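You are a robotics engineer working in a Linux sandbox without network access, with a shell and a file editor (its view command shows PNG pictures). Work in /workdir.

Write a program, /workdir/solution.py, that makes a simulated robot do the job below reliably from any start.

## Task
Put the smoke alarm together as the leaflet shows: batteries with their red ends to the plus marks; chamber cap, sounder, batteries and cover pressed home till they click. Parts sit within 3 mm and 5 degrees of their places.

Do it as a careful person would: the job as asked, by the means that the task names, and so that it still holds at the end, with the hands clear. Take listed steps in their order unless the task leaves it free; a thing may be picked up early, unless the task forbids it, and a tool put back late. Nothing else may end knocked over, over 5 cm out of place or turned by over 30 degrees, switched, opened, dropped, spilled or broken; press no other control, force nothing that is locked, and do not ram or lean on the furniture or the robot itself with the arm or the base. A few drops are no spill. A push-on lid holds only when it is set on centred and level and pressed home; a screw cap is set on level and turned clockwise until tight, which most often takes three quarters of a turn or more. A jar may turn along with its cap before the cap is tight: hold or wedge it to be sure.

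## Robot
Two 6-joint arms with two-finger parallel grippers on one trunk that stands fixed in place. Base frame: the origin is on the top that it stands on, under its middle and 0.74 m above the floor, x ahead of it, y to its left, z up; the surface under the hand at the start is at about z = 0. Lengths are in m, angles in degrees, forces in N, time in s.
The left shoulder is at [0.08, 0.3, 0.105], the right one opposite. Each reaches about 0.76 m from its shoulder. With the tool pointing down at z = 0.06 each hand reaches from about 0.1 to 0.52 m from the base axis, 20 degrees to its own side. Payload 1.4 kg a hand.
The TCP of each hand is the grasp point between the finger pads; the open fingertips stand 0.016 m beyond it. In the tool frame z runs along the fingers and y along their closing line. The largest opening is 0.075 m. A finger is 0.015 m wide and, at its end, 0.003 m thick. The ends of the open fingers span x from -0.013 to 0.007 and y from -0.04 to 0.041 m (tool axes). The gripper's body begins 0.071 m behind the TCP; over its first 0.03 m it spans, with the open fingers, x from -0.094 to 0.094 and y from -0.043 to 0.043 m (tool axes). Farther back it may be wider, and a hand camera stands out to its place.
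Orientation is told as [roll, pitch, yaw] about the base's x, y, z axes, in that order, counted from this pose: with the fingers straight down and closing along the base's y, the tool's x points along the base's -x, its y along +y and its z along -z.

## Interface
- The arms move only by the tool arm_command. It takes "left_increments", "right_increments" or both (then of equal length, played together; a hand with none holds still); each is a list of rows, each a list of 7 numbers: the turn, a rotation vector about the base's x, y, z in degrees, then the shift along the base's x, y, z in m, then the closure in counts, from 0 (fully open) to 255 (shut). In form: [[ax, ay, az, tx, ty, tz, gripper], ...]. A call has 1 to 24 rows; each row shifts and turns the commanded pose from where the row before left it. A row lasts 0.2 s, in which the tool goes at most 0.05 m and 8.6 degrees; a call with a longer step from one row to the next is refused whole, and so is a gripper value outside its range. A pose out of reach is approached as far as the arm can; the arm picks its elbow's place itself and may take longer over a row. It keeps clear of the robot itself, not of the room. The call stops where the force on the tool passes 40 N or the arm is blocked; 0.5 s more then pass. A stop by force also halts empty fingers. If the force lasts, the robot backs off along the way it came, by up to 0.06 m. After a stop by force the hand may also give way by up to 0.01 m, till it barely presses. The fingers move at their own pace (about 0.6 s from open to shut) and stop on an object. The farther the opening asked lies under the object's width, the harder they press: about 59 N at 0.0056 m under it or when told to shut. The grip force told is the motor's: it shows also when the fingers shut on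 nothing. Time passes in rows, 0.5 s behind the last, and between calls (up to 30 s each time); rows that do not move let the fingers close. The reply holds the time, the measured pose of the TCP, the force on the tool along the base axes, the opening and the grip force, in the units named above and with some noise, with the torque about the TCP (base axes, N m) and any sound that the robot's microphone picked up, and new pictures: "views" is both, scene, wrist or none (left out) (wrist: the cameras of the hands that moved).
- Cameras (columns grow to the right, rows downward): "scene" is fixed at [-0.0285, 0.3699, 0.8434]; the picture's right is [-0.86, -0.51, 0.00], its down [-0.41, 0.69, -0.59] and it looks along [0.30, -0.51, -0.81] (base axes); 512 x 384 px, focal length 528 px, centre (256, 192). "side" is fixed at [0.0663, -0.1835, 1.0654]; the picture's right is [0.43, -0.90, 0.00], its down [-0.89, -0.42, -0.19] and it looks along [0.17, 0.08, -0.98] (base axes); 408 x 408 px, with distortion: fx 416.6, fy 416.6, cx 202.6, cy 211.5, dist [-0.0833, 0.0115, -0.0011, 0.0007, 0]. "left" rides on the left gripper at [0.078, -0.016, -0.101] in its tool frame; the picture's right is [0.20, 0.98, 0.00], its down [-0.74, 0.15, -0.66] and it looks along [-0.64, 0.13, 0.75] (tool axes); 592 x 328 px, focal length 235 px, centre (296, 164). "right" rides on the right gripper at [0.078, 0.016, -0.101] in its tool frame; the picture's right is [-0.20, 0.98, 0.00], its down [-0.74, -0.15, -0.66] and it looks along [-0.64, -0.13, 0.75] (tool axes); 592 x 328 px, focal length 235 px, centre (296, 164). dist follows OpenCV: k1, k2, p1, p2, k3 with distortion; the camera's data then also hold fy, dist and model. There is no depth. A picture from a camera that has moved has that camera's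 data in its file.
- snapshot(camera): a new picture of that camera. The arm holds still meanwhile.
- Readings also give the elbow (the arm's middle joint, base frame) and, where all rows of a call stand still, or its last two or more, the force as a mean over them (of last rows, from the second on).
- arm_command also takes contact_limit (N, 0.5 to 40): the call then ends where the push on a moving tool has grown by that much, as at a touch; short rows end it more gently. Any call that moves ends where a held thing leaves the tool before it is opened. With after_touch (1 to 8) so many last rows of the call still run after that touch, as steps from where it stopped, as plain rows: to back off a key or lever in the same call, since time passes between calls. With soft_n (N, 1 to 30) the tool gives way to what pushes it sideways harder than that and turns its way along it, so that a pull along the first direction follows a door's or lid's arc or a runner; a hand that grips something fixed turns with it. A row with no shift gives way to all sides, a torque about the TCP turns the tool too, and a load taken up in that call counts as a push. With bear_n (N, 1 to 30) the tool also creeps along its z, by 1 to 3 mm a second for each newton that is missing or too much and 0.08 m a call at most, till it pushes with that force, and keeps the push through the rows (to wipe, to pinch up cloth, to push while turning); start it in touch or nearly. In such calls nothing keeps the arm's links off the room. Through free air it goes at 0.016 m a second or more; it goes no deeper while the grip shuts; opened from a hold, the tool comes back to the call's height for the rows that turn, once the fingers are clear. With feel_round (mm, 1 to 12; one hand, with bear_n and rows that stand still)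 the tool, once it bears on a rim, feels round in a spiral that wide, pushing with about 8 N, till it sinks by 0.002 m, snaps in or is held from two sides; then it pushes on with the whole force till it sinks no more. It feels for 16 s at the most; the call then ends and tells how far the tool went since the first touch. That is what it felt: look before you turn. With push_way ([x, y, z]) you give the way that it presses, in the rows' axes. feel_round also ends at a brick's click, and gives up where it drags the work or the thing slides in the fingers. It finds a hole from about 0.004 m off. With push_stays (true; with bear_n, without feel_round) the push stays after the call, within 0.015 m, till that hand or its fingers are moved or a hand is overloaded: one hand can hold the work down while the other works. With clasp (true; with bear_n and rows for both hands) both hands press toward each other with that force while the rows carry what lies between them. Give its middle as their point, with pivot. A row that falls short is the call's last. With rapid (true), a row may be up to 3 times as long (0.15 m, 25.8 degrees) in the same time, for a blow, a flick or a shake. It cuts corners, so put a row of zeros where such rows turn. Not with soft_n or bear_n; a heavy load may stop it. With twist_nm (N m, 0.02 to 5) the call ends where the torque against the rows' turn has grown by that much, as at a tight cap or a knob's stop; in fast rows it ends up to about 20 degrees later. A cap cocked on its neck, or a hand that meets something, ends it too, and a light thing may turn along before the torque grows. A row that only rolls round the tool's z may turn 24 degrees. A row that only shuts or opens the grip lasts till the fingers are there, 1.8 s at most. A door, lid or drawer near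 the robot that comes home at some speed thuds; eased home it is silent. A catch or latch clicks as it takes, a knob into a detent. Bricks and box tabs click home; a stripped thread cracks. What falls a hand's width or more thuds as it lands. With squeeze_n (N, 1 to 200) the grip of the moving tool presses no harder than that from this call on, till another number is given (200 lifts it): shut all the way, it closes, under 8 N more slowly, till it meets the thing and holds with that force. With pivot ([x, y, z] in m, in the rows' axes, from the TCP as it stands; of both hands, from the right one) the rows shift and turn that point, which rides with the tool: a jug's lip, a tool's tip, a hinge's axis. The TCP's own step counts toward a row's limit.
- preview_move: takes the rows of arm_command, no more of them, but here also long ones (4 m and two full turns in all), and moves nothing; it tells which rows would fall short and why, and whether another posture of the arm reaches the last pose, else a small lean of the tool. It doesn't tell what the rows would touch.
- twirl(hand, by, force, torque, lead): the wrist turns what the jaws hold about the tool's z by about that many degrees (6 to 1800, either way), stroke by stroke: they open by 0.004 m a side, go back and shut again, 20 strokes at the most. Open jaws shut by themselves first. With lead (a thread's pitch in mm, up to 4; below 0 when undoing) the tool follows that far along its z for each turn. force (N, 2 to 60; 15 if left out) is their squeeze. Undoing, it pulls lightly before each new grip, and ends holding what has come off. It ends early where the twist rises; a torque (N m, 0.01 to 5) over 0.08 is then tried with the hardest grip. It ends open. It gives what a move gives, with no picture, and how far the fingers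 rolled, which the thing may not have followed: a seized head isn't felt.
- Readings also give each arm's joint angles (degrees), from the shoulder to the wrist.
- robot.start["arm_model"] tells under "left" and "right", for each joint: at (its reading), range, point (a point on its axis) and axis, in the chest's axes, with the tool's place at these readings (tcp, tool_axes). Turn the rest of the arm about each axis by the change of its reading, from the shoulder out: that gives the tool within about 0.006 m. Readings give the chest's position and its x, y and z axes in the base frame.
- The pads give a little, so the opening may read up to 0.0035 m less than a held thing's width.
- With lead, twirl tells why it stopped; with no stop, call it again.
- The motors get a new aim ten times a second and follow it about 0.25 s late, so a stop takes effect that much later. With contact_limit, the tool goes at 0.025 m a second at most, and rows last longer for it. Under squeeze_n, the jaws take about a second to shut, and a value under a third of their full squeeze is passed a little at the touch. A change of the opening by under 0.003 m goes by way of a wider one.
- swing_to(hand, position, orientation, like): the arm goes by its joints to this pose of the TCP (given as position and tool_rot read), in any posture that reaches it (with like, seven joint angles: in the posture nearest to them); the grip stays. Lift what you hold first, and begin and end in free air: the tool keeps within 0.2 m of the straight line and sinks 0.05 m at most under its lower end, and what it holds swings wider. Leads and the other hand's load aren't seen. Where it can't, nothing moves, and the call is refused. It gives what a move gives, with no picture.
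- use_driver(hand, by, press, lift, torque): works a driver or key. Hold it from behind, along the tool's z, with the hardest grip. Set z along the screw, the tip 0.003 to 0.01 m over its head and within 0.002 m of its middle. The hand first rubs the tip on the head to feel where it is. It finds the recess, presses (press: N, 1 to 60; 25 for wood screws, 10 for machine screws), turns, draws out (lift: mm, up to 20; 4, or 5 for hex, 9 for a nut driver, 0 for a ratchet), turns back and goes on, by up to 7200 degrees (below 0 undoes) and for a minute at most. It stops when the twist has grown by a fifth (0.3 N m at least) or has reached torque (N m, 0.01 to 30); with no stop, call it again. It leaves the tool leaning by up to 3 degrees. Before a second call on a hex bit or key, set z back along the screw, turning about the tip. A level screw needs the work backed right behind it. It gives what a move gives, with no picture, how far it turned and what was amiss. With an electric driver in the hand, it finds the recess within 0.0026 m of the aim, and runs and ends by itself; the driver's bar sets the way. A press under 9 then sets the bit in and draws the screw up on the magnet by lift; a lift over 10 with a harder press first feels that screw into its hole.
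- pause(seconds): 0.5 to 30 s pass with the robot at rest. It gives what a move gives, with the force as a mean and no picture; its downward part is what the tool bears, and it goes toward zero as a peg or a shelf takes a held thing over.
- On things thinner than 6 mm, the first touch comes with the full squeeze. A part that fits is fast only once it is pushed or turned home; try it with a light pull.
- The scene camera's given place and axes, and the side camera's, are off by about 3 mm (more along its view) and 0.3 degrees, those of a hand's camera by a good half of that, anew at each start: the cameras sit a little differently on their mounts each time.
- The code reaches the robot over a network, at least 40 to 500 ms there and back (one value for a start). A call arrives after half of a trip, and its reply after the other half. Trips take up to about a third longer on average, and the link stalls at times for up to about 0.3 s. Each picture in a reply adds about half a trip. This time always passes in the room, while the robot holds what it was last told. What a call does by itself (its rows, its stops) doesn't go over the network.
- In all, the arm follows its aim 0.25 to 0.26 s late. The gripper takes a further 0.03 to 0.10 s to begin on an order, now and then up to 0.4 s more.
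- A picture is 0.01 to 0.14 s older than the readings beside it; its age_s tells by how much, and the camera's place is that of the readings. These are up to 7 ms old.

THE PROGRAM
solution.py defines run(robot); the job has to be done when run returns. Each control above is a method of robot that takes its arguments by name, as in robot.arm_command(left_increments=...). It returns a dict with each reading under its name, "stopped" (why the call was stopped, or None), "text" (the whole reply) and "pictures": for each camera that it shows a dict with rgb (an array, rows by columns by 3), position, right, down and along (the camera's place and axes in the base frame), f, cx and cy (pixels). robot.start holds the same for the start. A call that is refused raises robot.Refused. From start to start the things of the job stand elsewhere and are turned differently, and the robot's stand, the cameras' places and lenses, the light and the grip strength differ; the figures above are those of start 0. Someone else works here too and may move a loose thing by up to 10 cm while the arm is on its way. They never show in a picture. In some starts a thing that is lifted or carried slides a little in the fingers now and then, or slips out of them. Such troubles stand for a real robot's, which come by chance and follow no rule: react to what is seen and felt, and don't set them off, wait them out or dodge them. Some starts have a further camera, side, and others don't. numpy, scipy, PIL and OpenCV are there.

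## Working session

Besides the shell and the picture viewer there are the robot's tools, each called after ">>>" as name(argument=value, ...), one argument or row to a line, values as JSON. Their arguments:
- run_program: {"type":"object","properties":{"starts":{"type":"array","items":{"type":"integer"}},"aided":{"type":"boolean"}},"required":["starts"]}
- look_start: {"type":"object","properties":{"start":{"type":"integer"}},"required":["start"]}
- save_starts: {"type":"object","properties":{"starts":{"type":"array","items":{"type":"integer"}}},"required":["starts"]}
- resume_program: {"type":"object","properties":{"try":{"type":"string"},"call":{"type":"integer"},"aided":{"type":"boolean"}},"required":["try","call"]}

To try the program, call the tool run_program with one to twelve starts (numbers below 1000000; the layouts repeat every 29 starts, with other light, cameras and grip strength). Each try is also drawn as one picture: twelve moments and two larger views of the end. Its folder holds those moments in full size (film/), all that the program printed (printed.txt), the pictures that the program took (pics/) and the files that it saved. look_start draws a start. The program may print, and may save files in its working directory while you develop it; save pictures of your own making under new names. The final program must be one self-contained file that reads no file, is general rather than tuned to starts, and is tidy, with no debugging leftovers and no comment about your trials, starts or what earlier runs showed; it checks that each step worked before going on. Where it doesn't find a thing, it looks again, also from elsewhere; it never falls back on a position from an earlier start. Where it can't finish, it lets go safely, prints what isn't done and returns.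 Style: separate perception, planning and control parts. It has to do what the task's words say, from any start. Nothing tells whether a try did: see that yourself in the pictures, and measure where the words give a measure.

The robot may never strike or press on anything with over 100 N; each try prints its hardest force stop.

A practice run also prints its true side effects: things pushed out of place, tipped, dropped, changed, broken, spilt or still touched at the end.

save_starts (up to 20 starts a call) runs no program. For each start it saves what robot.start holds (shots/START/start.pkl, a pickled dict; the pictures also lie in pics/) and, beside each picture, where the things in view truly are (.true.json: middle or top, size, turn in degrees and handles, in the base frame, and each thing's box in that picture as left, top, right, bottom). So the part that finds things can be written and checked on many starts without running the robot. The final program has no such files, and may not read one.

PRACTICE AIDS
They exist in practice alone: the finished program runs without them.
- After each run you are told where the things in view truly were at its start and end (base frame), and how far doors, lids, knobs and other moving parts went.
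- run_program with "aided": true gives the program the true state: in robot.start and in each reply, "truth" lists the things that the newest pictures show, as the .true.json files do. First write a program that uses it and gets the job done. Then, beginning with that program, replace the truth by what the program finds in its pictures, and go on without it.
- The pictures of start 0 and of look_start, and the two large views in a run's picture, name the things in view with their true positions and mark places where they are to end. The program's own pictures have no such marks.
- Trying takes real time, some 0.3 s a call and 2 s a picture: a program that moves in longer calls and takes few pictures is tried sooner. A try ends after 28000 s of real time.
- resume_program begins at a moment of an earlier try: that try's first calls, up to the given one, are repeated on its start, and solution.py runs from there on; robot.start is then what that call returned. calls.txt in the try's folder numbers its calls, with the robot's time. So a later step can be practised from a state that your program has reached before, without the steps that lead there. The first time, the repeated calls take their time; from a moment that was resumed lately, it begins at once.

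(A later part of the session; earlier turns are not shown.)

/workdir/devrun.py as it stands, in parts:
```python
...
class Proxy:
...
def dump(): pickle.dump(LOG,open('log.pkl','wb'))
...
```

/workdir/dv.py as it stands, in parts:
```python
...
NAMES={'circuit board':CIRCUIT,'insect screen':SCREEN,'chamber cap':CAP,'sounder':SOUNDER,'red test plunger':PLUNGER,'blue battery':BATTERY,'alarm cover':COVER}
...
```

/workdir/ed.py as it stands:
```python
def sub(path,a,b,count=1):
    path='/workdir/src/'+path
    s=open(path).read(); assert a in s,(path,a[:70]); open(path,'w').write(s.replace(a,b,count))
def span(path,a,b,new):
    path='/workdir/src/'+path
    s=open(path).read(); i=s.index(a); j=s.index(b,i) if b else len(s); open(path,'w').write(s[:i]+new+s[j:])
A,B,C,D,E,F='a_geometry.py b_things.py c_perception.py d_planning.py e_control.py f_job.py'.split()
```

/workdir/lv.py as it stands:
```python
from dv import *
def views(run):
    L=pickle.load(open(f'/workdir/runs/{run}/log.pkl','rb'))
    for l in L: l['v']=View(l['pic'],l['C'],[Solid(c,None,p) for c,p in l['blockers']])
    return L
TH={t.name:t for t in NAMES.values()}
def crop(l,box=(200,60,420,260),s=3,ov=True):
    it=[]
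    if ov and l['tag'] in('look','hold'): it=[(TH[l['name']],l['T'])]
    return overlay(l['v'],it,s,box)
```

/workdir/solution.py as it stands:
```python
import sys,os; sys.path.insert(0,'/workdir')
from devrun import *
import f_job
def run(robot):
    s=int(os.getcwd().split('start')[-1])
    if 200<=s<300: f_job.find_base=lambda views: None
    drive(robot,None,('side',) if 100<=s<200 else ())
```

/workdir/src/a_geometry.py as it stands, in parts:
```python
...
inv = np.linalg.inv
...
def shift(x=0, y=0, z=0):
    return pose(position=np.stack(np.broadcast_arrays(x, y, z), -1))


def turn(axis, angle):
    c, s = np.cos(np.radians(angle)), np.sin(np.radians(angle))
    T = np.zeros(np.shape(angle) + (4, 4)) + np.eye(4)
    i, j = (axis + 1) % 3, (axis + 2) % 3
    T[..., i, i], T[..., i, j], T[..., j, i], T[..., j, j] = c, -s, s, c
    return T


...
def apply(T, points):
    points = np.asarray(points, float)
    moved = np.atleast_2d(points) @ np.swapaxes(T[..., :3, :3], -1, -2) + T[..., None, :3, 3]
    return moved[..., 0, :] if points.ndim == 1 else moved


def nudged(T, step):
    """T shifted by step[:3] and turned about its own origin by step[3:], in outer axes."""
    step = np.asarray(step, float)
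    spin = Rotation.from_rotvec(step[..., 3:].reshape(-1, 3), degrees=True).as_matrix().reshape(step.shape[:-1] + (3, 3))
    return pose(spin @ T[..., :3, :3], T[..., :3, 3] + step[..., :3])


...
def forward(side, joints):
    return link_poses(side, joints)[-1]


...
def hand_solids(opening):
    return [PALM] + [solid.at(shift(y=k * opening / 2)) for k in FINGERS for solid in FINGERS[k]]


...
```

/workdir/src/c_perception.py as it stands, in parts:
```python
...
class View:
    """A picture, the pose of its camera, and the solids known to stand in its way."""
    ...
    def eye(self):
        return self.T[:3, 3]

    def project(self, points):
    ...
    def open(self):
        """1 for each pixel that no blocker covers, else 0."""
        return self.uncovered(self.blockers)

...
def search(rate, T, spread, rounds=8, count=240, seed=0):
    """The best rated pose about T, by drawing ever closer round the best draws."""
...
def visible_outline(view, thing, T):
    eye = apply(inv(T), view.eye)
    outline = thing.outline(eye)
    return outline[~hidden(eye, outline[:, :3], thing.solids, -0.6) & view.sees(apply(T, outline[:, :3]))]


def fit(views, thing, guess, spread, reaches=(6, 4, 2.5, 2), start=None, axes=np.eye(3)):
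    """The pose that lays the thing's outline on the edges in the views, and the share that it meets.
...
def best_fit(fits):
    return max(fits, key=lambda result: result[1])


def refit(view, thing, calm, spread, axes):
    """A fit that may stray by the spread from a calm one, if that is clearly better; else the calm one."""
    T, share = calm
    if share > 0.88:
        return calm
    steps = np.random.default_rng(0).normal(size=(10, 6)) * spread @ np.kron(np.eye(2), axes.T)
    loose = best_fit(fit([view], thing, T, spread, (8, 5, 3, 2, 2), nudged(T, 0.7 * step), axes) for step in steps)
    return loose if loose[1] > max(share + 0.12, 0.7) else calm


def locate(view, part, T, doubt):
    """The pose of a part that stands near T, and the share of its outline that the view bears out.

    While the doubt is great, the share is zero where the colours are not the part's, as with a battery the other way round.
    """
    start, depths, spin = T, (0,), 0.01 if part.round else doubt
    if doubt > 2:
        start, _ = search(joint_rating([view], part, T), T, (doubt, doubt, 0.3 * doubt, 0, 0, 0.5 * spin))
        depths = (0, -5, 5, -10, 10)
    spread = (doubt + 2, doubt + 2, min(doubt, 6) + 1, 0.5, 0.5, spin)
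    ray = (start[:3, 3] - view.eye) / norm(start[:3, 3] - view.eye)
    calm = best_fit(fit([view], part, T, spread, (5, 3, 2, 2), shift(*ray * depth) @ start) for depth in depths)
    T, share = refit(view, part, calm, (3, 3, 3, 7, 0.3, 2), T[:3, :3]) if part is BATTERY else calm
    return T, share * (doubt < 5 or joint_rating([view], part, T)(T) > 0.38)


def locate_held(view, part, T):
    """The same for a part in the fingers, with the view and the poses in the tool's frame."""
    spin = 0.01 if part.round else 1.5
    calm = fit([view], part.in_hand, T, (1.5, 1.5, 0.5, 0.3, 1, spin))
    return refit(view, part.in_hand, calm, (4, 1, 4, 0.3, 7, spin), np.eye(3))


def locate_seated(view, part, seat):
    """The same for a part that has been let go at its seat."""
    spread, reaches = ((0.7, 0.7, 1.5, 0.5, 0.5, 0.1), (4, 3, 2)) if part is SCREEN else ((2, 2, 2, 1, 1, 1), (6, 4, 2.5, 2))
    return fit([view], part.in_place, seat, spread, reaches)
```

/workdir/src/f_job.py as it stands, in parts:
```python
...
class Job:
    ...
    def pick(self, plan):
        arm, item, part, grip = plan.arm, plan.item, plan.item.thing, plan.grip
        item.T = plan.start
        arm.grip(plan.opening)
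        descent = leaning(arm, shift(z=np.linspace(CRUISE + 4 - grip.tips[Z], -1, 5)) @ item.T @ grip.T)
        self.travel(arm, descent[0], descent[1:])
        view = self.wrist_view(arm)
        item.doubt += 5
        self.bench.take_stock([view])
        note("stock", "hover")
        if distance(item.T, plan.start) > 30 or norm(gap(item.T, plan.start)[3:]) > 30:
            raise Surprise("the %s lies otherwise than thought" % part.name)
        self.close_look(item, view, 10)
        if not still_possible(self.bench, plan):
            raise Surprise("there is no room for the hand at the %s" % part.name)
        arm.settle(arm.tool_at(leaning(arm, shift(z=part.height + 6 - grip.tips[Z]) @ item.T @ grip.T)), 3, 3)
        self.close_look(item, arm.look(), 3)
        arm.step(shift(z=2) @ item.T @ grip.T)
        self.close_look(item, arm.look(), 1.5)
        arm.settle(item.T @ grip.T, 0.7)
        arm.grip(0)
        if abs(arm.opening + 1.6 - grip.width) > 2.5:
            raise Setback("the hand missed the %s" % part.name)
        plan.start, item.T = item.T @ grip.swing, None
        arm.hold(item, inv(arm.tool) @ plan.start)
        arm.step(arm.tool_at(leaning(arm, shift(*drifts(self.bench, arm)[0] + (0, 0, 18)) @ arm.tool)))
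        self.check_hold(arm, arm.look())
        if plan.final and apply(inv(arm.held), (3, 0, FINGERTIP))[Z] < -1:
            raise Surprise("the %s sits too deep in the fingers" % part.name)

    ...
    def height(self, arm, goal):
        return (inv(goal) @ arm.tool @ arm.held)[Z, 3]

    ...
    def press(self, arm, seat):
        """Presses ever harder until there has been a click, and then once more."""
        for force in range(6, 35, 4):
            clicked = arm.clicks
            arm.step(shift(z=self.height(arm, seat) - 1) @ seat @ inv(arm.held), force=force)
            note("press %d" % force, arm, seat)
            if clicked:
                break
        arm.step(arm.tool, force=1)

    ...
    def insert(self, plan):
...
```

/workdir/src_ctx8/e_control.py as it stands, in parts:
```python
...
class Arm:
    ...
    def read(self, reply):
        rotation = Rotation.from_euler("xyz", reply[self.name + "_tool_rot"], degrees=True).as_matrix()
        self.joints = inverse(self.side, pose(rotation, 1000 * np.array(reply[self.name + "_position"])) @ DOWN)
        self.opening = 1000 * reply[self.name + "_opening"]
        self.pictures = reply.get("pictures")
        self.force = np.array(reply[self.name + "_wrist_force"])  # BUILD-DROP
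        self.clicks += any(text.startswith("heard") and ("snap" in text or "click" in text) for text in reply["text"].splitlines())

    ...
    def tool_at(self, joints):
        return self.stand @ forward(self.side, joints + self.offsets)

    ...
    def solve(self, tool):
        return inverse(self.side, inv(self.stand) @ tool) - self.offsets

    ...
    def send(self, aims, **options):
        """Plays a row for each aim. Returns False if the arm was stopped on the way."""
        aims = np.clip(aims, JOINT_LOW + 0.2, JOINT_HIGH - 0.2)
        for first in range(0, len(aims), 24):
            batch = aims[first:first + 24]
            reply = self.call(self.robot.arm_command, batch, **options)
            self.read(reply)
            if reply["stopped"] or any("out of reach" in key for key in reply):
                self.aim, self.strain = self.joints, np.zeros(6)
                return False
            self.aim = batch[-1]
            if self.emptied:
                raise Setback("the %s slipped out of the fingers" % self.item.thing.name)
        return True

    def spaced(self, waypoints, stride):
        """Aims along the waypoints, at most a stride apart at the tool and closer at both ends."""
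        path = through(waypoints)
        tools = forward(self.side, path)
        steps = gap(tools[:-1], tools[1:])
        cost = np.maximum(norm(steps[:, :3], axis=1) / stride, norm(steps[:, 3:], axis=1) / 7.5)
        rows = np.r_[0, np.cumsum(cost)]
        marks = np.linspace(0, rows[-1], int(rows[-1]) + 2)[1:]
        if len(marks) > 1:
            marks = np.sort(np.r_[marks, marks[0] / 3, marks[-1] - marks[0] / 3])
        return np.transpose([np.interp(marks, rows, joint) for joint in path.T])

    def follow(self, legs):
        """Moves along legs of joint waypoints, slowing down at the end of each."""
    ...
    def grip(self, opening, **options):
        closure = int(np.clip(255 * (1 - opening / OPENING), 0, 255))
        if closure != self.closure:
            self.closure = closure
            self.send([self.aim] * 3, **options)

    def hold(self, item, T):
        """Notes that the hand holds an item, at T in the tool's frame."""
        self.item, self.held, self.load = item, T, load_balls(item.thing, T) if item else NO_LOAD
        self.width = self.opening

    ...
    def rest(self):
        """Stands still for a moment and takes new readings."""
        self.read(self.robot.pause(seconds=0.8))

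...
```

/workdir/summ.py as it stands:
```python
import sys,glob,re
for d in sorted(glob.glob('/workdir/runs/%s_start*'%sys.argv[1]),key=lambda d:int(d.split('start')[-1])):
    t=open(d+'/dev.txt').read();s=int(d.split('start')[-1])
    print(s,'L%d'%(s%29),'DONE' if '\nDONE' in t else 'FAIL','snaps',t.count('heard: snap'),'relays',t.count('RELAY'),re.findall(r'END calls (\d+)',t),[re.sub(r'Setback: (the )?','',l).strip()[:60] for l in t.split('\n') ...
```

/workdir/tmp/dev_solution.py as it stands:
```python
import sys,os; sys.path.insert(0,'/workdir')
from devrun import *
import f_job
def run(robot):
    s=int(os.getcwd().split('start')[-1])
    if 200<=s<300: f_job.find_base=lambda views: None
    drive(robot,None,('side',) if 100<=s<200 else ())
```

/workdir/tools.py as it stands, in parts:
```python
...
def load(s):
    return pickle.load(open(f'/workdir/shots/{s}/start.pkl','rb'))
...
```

```bash
cd /workdir && cat > r12.py <<'E'
"replay hold sequences under policies"
from lv import *
import collections
from multiprocessing import Pool
seqs=pickle.load(open('tmp/seqs.pkl','rb'))
INV={v.name:k for k,v in NAMES.items()}
CEN={'battery':7.3,'chamber cap':6,'insect screen':5,'sounder':8,'plunger':21.5,'cover':27,'circuit board':13}
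def stray(view,th,A,B):
    o=visible_outline(view,th,A)
    if not len(o): return 0
    p=view.project(apply(A,o[:,:3]));a=view.project(apply(A,o[:,:3]+.1*o[:,3:6]))-p;a/=norm(a,axis=1,keepdims=True)+1e-9
    d=view.project(apply(B,o[:,:3]))-p
    return np.percentile(np.abs(d[:,0]*a[:,1]-d[:,1]*a[:,0]),90)
def cur(view,part,T,first): return locate_held(view,part,T)
def calm(view,part,T,first):
    spin=.01 if part.round else 1.5
    return fit([view],part.in_hand,T,(1.5,1.5,.5,.3,1,spin))
def mk(px):
    def f(view,part,T,first):
        c=calm(view,part,T,first);spin=.01 if part.round else 1.5
        l=refit(view,part.in_hand,c,(4,1,4,.3,7,spin),np.eye(3))
        return l if l is not c and stray(view,part.in_hand,c[0],l[0])>px else c
    return f
POL={'cur':cur,'calm':calm,'px1.5':mk(1.5),'px2.5':mk(2.5)}
def work(i):
    run,name,S=seqs[i];part=TH[name];out={}
    for pn,pol in POL.items():
        T=S[0]['guess'];rows=[]
        for k,e in enumerate(S):
            v=View(e['pic'],e['mount'],hand_solids(e['opening']))
            U,sh=pol(v,part,T,k==0)
            if sh>.65: T=U
            if e['cam'] is not None:
                W=e['cam']@inv(e['mount'])@T;c=apply(W,(0,0,CEN[name]))
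                t=min((1000*np.array(t['centre']) for t in e['truth'] if t['name']==INV[name]),key=lambda t:norm(t-c),default=None)
                if t is not None: rows.append((e['n'],sh,c-t,(e['cam']@inv(e['mount']))[:3,:3]))
        out[pn]=rows
    return run,name,out
if __name__=='__main__':
    with Pool(2) as p: R=p.map(work,range(len(seqs)))
    pickle.dump(R,open('tmp/r12.pkl','wb'))
E
cat > r13.py <<'E'
import pickle,numpy as np,collections
np.set_printoptions(precision=1,suppress=True,linewidth=200)
R=pickle.load(open('tmp/r12.pkl','rb'))
off=collections.defaultdict(list)
for run,name,o in R:
    if name in('sounder','circuit board','cover','plunger'): off[run]+=[r[2] for r in o['calm']]
off={k:np.median(v,0) for k,v in off.items() if v}
for name in sorted({r[1] for r in R}):
    for pn in R[0][2]:
        E=np.array([r[3].T@(r[2]-off[run]) for run,n,o in R if n==name for r in o[pn][:2]])
        d=np.linalg.norm(E[:,:2],axis=1)
        print('%-14s %-7s'%(name,pn),len(E),'med',np.median(E,0),'sd',E.std(0),'xy pct',np.percentile(d,[50,90,97,100]),'>2.5:',(d>2.5).sum())
E
time OMP_NUM_THREADS=1 OPENBLAS_NUM_THREADS=1 python3 r12.py && python3 r13.py
```

```text
battery        cur     134 med [-0.1  0.  -0.1] sd [1.6 1.4 1.4] xy pct [ 1.4  2.9  3.8 11.3] >2.5: 19
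battery        calm    134 med [ 0.  0. -0.] sd [1.3 1.4 0.9] xy pct [ 1.2  2.2  2.6 11.3] >2.5: 7
battery        px1.5   134 med [-0.  0. -0.] sd [1.4 1.4 1.2] xy pct [ 1.2  2.3  3.3 11.3] >2.5: 10
battery        px2.5   134 med [-0.  0. -0.] sd [1.3 1.4 1. ] xy pct [ 1.2  2.2  2.8 11.3] >2.5: 8
chamber cap    cur     64 med [-0.1 -0.1  1. ] sd [1.9 0.6 1.4] xy pct [0.7 1.9 6.8 9. ] >2.5: 5
chamber cap    calm    64 med [-0.1 -0.1  0.9] sd [0.8 0.6 1.3] xy pct [0.7 1.7 2.3 2.8] >2.5: 2
chamber cap    px1.5   64 med [-0.1 -0.2  1. ] sd [1.7 0.6 1.3] xy pct [0.7 1.8 4.2 9. ] >2.5: 4
chamber cap    px2.5   64 med [-0.1 -0.2  1.1] sd [1.7 0.6 1.4] xy pct [0.6 1.8 4.2 9. ] >2.5: 6
circuit board  cur     64 med [-0.  -0.1  0.3] sd [0.4 0.4 0.5] xy pct [0.5 0.9 1.1 1.5] >2.5: 0
circuit board  calm    64 med [-0.  -0.1  0.2] sd [0.6 0.4 2.2] xy pct [0.5 0.9 1.6 2.6] >2.5: 1
circuit board  px1.5   64 med [-0.  -0.1  0.3] sd [0.4 0.4 0.5] xy pct [0.5 0.9 1.1 1.5] >2.5: 0
circuit board  px2.5   64 med [-0.  -0.1  0.3] sd [0.4 0.4 0.5] xy pct [0.5 0.9 1.1 1.5] >2.5: 0
cover          cur     64 med [ 0.2  0.1 -0.4] sd [0.4 0.6 0.5] xy pct [0.6 1.1 2.  2.3] >2.5: 0
cover          calm    64 med [ 0.2  0.1 -0.4] sd [0.4 0.6 0.5] xy pct [0.6 1.1 2.  2.3] >2.5: 0
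cover          px1.5   64 med [ 0.2  0.1 -0.4] sd [0.4 0.6 0.5] xy pct [0.6 1.1 2.  2.3] >2.5: 0
cover          px2.5   64 med [ 0.2  0.1 -0.4] sd [0.4 0.6 0.5] xy pct [0.6 1.1 2.  2.3] >2.5: 0
insect screen  cur     64 med [ 0.8  0.  -1.2] sd [0.6 0.4 0.7] xy pct [1.  1.7 2.1 2.3] >2.5: 0
insect screen  calm    64 med [ 0.7  0.  -1.1] sd [0.6 0.5 0.7] xy pct [1.  1.7 1.9 2.1] >2.5: 0
insect screen  px1.5   64 med [ 0.7  0.  -1.1] sd [0.6 0.5 0.7] xy pct [1.  1.7 1.9 2.1] >2.5: 0
insect screen  px2.5   64 med [ 0.7  0.  -1.1] sd [0.6 0.5 0.7] xy pct [1.  1.7 1.9 2.1] >2.5: 0
plunger        cur     64 med [-0.8  0.   2.1] sd [0.6 0.5 0.8] xy pct [0.9 1.6 1.8 2.3] >2.5: 0
plunger        calm    64 med [-0.8  0.   2.1] sd [0.6 0.5 0.8] xy pct [0.9 1.6 1.8 2.3] >2.5: 0
plunger        px1.5   64 med [-0.8  0.   2.1] sd [0.6 0.5 0.8] xy pct [0.9 1.6 1.8 2.3] >2.5: 0
plunger        px2.5   64 med [-0.8  0.   2.1] sd [0.6 0.5 0.8] xy pct [0.9 1.6 1.8 2.3] >2.5: 0
sounder        cur     64 med [0.2 0.  0. ] sd [0.4 0.4 0.4] xy pct [0.4 0.8 1.  1.3] >2.5: 0
sounder        calm    64 med [0.2 0.  0. ] sd [0.4 0.4 0.4] xy pct [0.4 0.8 1.  1.3] >2.5: 0
sounder        px1.5   64 med [0.2 0.  0. ] sd [0.4 0.4 0.4] xy pct [0.4 0.8 1.  1.3] >2.5: 0
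sounder        px2.5   64 med [0.2 0.  0. ] sd [0.4 0.4 0.4] xy pct [0.4 0.8 1.  1.3] >2.5: 0
real	7m48.111s
user	13m19.264s
sys	1m49.092s
```

```bash
cd /workdir && python3 - <<'E'
s=open('r12.py').read()
i=s.index("POL={");j=s.index("def work")
s=s[:i]+'''def lat(ray,pitch,least,gain=.12):
    def f(view,part,T,first):
        c=calm(view,part,T,first);spin=.01 if part.round else 1.5
        axes=turn(Y,-33)[:3,:3]
        l=refit(view,part.in_hand,c,(4,1,ray,.3,pitch,.3 if part.round else spin),axes)
        return l if l[1]>max(least,c[1]+gain) else c
    return f
POL={'calm':calm,'A':lat(.7,4,.7),'B':lat(.5,1.5,.7),'C':lat(.7,3,.8),'D':lat(.7,2,.75,.2)}
seqs=[s for s in seqs if s[1] in('battery','chamber cap')]
'''+s[j:]
s=s.replace("'tmp/r12.pkl'","'tmp/r12b.pkl'")
open('r12b.py','w').write(s)
s=open('r13.py').read()
s=s.replace("for name in sorted","import sys\nR=pickle.load(open(sys.argv[1],'rb'))\nfor name in sorted")
open('r13.py','w').write(s)
E
time OMP_NUM_THREADS=1 OPENBLAS_NUM_THREADS=1 python3 r12b.py && python3 r13.py tmp/r12b.pkl
```

```text
battery        calm    134 med [ 0.  0. -0.] sd [1.3 1.4 0.9] xy pct [ 1.2  2.2  2.6 11.3] >2.5: 7
battery        A       134 med [ 0.  0. -0.] sd [1.3 1.4 0.9] xy pct [ 1.1  2.2  2.6 11.3] >2.5: 7
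battery        B       134 med [ 0.  0. -0.] sd [1.3 1.4 0.9] xy pct [ 1.2  2.2  2.6 11.3] >2.5: 7
battery        C       134 med [ 0.  0. -0.] sd [1.3 1.4 0.9] xy pct [ 1.2  2.2  2.6 11.3] >2.5: 7
battery        D       134 med [ 0.  0. -0.] sd [1.3 1.4 0.9] xy pct [ 1.2  2.2  2.6 11.3] >2.5: 7
chamber cap    calm    64 med [-0.1 -0.1  0.9] sd [0.8 0.6 1.3] xy pct [0.7 1.7 2.3 2.8] >2.5: 2
chamber cap    A       64 med [-0.1 -0.2  1.1] sd [1.1 0.6 0.9] xy pct [0.6 1.8 2.7 5.4] >2.5: 2
chamber cap    B       64 med [-0.1 -0.1  1. ] sd [0.7 0.5 0.9] xy pct [0.6 1.5 2.  2.2] >2.5: 0
chamber cap    C       64 med [-0.1 -0.1  0.9] sd [0.7 0.5 0.9] xy pct [0.6 1.4 1.8 2.2] >2.5: 0
chamber cap    D       64 med [-0.1 -0.1  0.9] sd [0.7 0.5 0.9] xy pct [0.6 1.5 1.9 2.2] >2.5: 0
real	4m27.912s
user	7m46.179s
sys	0m59.933s
```

```bash
cd /workdir && python3 - <<'E'
from ed import *
span(C,'def refit(','def locate(','''def refit(view, thing, calm, spread, axes, least=0.7, gain=0.12):
    """A fit that may stray by the spread from a calm one, if that is clearly better; else the calm one."""
    T, share = calm
    if share + gain > 1:
        return calm
    steps = np.random.default_rng(0).normal(size=(10, 6)) * spread @ np.kron(np.eye(2), axes.T)
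    loose = best_fit(fit([view], thing, T, spread, (8, 5, 3, 2, 2), nudged(T, 0.7 * step), axes) for step in steps)
    return loose if loose[1] > max(share + gain, least) else calm


''')
span(C,'def locate_held(','def locate_seated(','''def locate_held(view, part, T):
    """The same for a part in the fingers, with the view and the poses in the tool's frame.

    A slide across the line of sight shows plainly; one along it takes much better proof.
    """
    spin = 0.01 if part.round else 1.5
    calm = fit([view], part.in_hand, T, (1.5, 1.5, 0.5, 0.3, 1, spin))
    across = refit(view, part.in_hand, calm, (4, 1, 0.5, 0.3, 1.5, spin), turn(Y, -33)[:3, :3])
    return refit(view, part.in_hand, across, (4, 1, 4, 0.3, 7, spin), np.eye(3), 0.85, 0.22)


''')
s=open('r12.py').read()
s=s.replace("POL={'cur':cur,'calm':calm,'px1.5':mk(1.5),'px2.5':mk(2.5)}","POL={'new':cur}").replace("'tmp/r12.pkl'","'tmp/r12c.pkl'")
open('r12c.py','w').write(s)
E
time OMP_NUM_THREADS=1 OPENBLAS_NUM_THREADS=1 python3 r12c.py && python3 r13.py tmp/r12c.pkl
```

```text
battery        new     134 med [ 0.  0. -0.] sd [1.4 1.4 1.1] xy pct [ 1.2  2.3  3.3 11.3] >2.5: 9
chamber cap    new     64 med [-0.1 -0.1  1. ] sd [0.8 0.5 0.9] xy pct [0.6 1.5 2.1 3.3] >2.5: 2
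circuit board  new     64 med [-0.  -0.1  0.3] sd [0.4 0.4 0.5] xy pct [0.5 0.9 1.1 1.5] >2.5: 0
cover          new     64 med [ 0.2  0.1 -0.4] sd [0.4 0.6 0.5] xy pct [0.6 1.1 2.  2.3] >2.5: 0
insect screen  new     64 med [ 0.8  0.  -1.1] sd [0.6 0.5 0.7] xy pct [1.  1.7 1.9 2.1] >2.5: 0
plunger        new     64 med [-0.8  0.   2.1] sd [0.6 0.5 0.8] xy pct [0.9 1.6 1.8 2.3] >2.5: 0
sounder        new     64 med [0.2 0.  0. ] sd [0.4 0.4 0.4] xy pct [0.4 0.8 1.  1.3] >2.5: 0
real	3m2.918s
user	5m22.042s
sys	0m33.020s
```

```bash
cd /workdir && python3 - <<'E'
import glob,re,numpy as np
n=0
for d in sorted(glob.glob('runs/029_*')+glob.glob('runs/03[23]_*')):
    ls=open(d+'/dev.txt').read().split('\n');k0=0
    for k,l in enumerate(ls):
        if 'stock hover' in l: k0=k
        m=re.search(r'(\d+) look battery \[(.*?)\] ([\d.]+) *$',l)
        if m:
            g=np.array(m[2].split(),float);n+=1
            if np.hypot(g[3],g[4])>1.5 or (k-k0>1 and abs(g[2])>2): print(d[5:],k-k0,m[1],g.round(1),m[3])
print(n)
E
```

```text
029_start23 2 220 [ 0.8  3.   3.3 -0.   0.  -0.4] 0.93
029_start41 2 196 [-2.   1.9  4.6  0.   0.  -0.2] 0.93
029_start52 2 244 [ 0.6  2.6  2.8 -0.  -0.  -0.2] 0.93
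032_start332 2 269 [-0.2 -0.7 -2.2 -0.   0.2 -0. ] 0.87
032_start339 1 174 [ 2.3  3.7  7.3  7.1 -3.6  1.3] 0.92
032_start341 2 245 [ 0.1  3.3  3.8 -0.   0.  -0.1] 0.96
033_start148 1 268 [-0.7  2.9  9.7 -7.  -4.7  2.4] 0.90
033_start347 2 240 [-0.5  2.1  3.1  0.1 -0.  -0.3] 0.96
267
```

```bash
cd /workdir && rm -f tmp/seqs.pkl && python3 - <<'E'
from ed import *
sub(C,'np.eye(3), 0.85, 0.22)','np.eye(3), 0.85, 0.25)')
sub(E,'''                self.aim, self.strain = self.joints, np.zeros(6)
                return False
''','''                self.relax(reply)
                return False
''')
sub(E,'''    def spaced(self''','''    def relax(self, reply):
        """After a stop: aims the arm at where the reply shows it, so that it pushes no longer."""
        self.aim, self.strain = self.joints, np.zeros(6)
        position, orientation, like = (reply[self.name + reading] for reading in ("_position", "_tool_rot", "_joint angles"))
        with suppress(self.robot.Refused):
            self.read(self.robot.swing_to(hand=self.name, position=position, orientation=orientation, like=like))

    def spaced(self''')
sub(F,'''        """Presses ever harder until there has been a click, and then once more."""
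        for force in range(6, 35, 4):
''','''        """Presses ever harder until there has been a click, and then once more; or until the part gives way."""
        for force in range(6, 27, 4):
''')
sub(F,'''            if clicked:
                break
''','''            if clicked or self.height(arm, seat) < -5:
                break
''')
sub(F,'''        arm.hold(item, inv(arm.tool) @ plan.start)
''','''        held = inv(arm.tool) @ plan.start
        arm.hold(item, shift(y=-apply(held, grip.tips)[Y]) @ held)
''')
sub(F,'[Z] < -1:','[Z] < -2:')
E
grep -n "swing_to" -r runs/034_*/ --include=*.py --include=calls.txt | head; ls runs/034_*; python3 - <<'E'
import pickle
d=pickle.load(open('/workdir/shots/0/start.pkl','rb'))
print({k:(type(v),v if 'right_' in k else '') for k,v in d.items()})
E
```

```text
runs/034_start343/calls.txt:306:306 512.6 s swing_to
runs/034_start343/solution.py:15:        r=R.swing_to(hand='right',position=[float(x) for x in T[:3,3]/1000],orientation=[float(x) for x in e]);a.aim=a.joints;a.read(r);show('swing');print(r['text'][:500])
calls.txt
dev.txt
film
film.png
printed.txt
solution.py
{'stopped': (<class 'NoneType'>, ''), 'text': (<class 'str'>, ''), 't': (<class 'float'>, ''), 'left_position': (<class 'list'>, ''), 'left_tool_rot': (<class 'list'>, ''), 'left_wrist_force': (<class 'list'>, ''), 'left_ft_torque': (<class 'list'>, ''), 'left_opening': (<class 'float'>, ''), 'left_finger_force': (<class 'float'>, ''), 'left_joint angles': (<class 'list'>, ''), 'left_elbow': (<class 'list'>, ''), 'right_position': (<class 'list'>, [0.3968, -0.2953, 0.1189]), 'right_tool_rot': (<class 'list'>, [0.6, 1.8, 1.0]), 'right_wrist_force': (<class 'list'>, [0.1, -0.1, -0.7]), 'right_ft_torque': (<class 'list'>, [0.01, -0.02, -0.03]), 'right_opening':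 (<class 'float'>, 0.0748), 'right_finger_force': (<class 'float'>, 0.1), 'right_joint angles': (<class 'list'>, [0.5, 26.3, 0.0, 73.9, 81.7, 89.4, -0.4]), 'right_elbow': (<class 'list'>, [0.1972, -0.3041, 0.3419]), 'chest position': (<class 'list'>, ''), 'chest axes': (<class 'list'>, ''), 'pictures': (<class 'dict'>, ''), 'arm_model': (<class 'dict'>, '')}
```

```bash
cd /workdir && cat runs/034_start343/solution.py; sed -n 296,303p runs/033_start343/calls.txt
```

```text
import sys,os; sys.path.insert(0,'/workdir')
from devrun import *
def run(robot):
    R=Proxy(robot);a=Arm(R,'right');a.closure=255
    def show(t,r=None):
        print(t,'meas-aim',gap(forward(1,a.aim),forward(1,a.joints)).round(1),'F',a.force)
    print(robot.start['text'][:700]);show('start')
    a.rest();show('rest')
    up=a.solve(shift(z=25)@a.tool_at(a.aim));a.follow([[a.aim,up]]);show('up')
    a.rest();show('rest')
    T=forward(1,a.joints)
    e=Rotation.from_matrix((T@DOWN)[:3,:3]).as_euler('xyz',degrees=True)
    print(R.preview_move(right_increments=[[0,0,0,0,0,0,255]])['text'][:600])
    try:
        r=R.swing_to(hand='right',position=[float(x) for x in T[:3,3]/1000],orientation=[float(x) for x in e]);a.aim=a.joints;a.read(r);show('swing');print(r['text'][:500])
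    except R.Refused as x: print('refused',x)
    for dz in (20,-20,20):
        up=a.solve(shift(z=dz)@a.tool_at(a.aim));a.follow([[a.aim,up]]);show('move')
296 502.4 s arm_command
297 504.3 s arm_command
298 506.2 s arm_command
299 508.2 s arm_command
300 510.1 s arm_command
301 511.9 s arm_command
302 513.4 s pause
303 513.9 s preview_move
```

```bash
cd /workdir && cat > solution.py <<'E'
import sys,os; sys.path.insert(0,'/workdir')
from devrun import *
def run(robot):
    R=Proxy(robot);a=Arm(R,'right');a.closure=255
    def show(t,r=None):
        print(t,'meas-aim',gap(forward(1,a.aim),forward(1,a.joints)).round(1),'F',a.force)
    show('start')
    for k in range(6):
        dn=a.solve(shift(z=-8)@a.tool_at(a.aim))
        ok=a.send([dn,dn]);show('down %s'%ok)
        if not ok: break
    a.rest();show('rest')
    for dz in (25,20,-20):
        up=a.solve(shift(z=dz)@a.tool_at(a.aim));a.follow([[a.aim,up]]);show('move')
E
```

```text
(no output)
```

>>> resume_program(
  try="033_start343",
  call=300,
  aided=true,
)

```text
start 343: the program ran to its end; ended at 517 s after 10 calls; force stops 1, the hardest at 40 N; side effects: al cell0 is still touched; picture: runs/035_start343/film.png
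truly, at the start (base frame, m): circuit board middle [0.227, 0.155, 0.013], turned -34.0 degrees; insect screen middle [0.398, 0.091, 0.005], turned 43.0 degrees; red test plunger middle [0.331, 0.16, 0.022], turned 16.0 degrees; chamber cap middle [0.418, 0.275, 0.006], turned -41.0 degrees; sounder middle [0.444, -0.017, 0.008], turned -58.0 degrees; blue battery middle [0.405, -0.239, 0.007], turned -23.0 degrees; blue battery middle [0.438, -0.163, 0.007], turned 38.0 degrees; alarm cover middle [0.19, -0.514, 0.027], turned -9.0 degrees; battery rest middle [0.265, -0.275, 0.006], turned -90.0 degrees; leaflet middle [0.598, -0.074, 0.133], turned -84.0 degrees
truly, at the end (base frame, m): circuit board middle [0.32, -0.09, 0.043], turned -90.0 degrees; insect screen middle [0.32, -0.122, 0.042], turned 163.0 degrees; red test plunger middle [0.32, -0.09, 0.058], turned 45.0 degrees; chamber cap middle [0.32, -0.122, 0.053], turned -162.0 degrees; sounder middle [0.321, -0.058, 0.04], turned 61.0 degrees; blue battery middle [0.364, -0.09, 0.041], turned -90.0 degrees; blue battery middle [0.356, -0.299, 0.007], turned -90.0 degrees; alarm cover middle [0.19, -0.514, 0.027], turned -9.0 degrees; battery rest middle [0.265, -0.275, 0.006], turned -90.0 degrees; leaflet middle [0.598, -0.074, 0.133], turned -84.0 degrees
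start meas-aim [0. 0. 0. 0. 0. 0.] F [ 1.8  0.8 15.3]
down True meas-aim [-0.1  0.5  7.1  0.2 -0.5  0.2] F [ 0.3 -0.6 19. ]
down True meas-aim [-1.   0.8 13.1  0.4 -0.4  0.2] F [-0.7 -2.5 22.1]
down True meas-aim [-2.   0.6 16.5  0.6  0.1  0.2] F [-2.1 -4.2 24.3]
down True meas-aim [-1.9  0.4 23.7  1.2  0.2  0.3] F [-3.9 -5.5 28.6]
down True meas-aim [-1.8  0.5 31.   2.2  0.5  0.5] F [-5.  -7.7 31.8]
down True meas-aim [-1.6  0.6 37.4  2.7  0.5  0.4] F [-6.8 -8.5 36.2]
rest meas-aim [-1.7  0.6 37.4  2.7  0.5  0.4] F [-6.3 -8.6 36.7]
move meas-aim [-2.1  1.6 14.3  3.   0.4  0.2] F [-1.1 -4.5 20.1]
move meas-aim [-4.2  0.7 -9.7  1.3  0.9  0.4] F [-0.6  0.   5.9]
move meas-aim [-2.1  3.5 14.1  2.   0.2  0.2] F [-0.4 -3.  22.1]
```

```bash
cd /workdir && sed -i 's/range(6)/range(12)/' solution.py
```

```text
(no output)
```

>>> resume_program(
  try="033_start343",
  call=300,
  aided=true,
)

```text
start 343: the program ran to its end; ended at 519 s after 12 calls; force stops 1, the hardest at 43 N; side effects: al cell0 is still touched; picture: runs/036_start343/film.png
truly, at the start (base frame, m): circuit board middle [0.227, 0.155, 0.013], turned -34.0 degrees; insect screen middle [0.398, 0.091, 0.005], turned 43.0 degrees; red test plunger middle [0.331, 0.16, 0.022], turned 16.0 degrees; chamber cap middle [0.418, 0.275, 0.006], turned -41.0 degrees; sounder middle [0.444, -0.017, 0.008], turned -58.0 degrees; blue battery middle [0.405, -0.239, 0.007], turned -23.0 degrees; blue battery middle [0.438, -0.163, 0.007], turned 38.0 degrees; alarm cover middle [0.19, -0.514, 0.027], turned -9.0 degrees; battery rest middle [0.265, -0.275, 0.006], turned -90.0 degrees; leaflet middle [0.598, -0.074, 0.133], turned -84.0 degrees
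truly, at the end (base frame, m): circuit board middle [0.32, -0.09, 0.043], turned -90.0 degrees; insect screen middle [0.32, -0.122, 0.042], turned 163.0 degrees; red test plunger middle [0.32, -0.09, 0.058], turned 45.0 degrees; chamber cap middle [0.32, -0.122, 0.053], turned -162.0 degrees; sounder middle [0.321, -0.058, 0.04], turned 61.0 degrees; blue battery middle [0.367, -0.091, 0.077], turned -90.0 degrees; blue battery middle [0.356, -0.299, 0.007], turned -90.0 degrees; alarm cover middle [0.19, -0.514, 0.027], turned -9.0 degrees; battery rest middle [0.265, -0.275, 0.006], turned -90.0 degrees; leaflet middle [0.598, -0.074, 0.133], turned -84.0 degrees
start meas-aim [0. 0. 0. 0. 0. 0.] F [ 1.8  0.8 15.3]
down True meas-aim [-0.1  0.5  7.1  0.2 -0.5  0.2] F [ 0.3 -0.6 19. ]
down True meas-aim [-1.   0.8 13.1  0.4 -0.4  0.2] F [-0.7 -2.5 22.1]
down True meas-aim [-2.   0.6 16.5  0.6  0.1  0.2] F [-2.1 -4.2 24.3]
down True meas-aim [-1.9  0.4 23.7  1.2  0.2  0.3] F [-3.9 -5.5 28.5]
down True meas-aim [-1.8  0.5 31.   2.2  0.5  0.5] F [-5.  -7.7 31.8]
down True meas-aim [-1.6  0.6 37.4  2.7  0.5  0.4] F [-6.8 -8.5 36.2]
down False meas-aim [ 0.5 -0.2  0.7  0.1 -0.1 -0.1] F [ 0.8 -0.6  0.1]
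rest meas-aim [ 0.4 -0.1  0.6  0.1 -0.1 -0.1] F [ 0.5 -0.9  0.5]
move meas-aim [-3.  -1.  -8.3 -0.1  1.2 -0. ] F [ 1.7  0.4 -2.8]
move meas-aim [-2.8 -0.7 -7.7 -0.2  1.1  0.2] F [-1.6 -0.5 -1.5]
move meas-aim [ 1.3  0.4  6.5  0.4 -0.7 -0. ] F [0.4 0.  0.9]
```

```bash
cd /workdir && cp tmp/dev_solution.py solution.py
```

```text
(no output)
```

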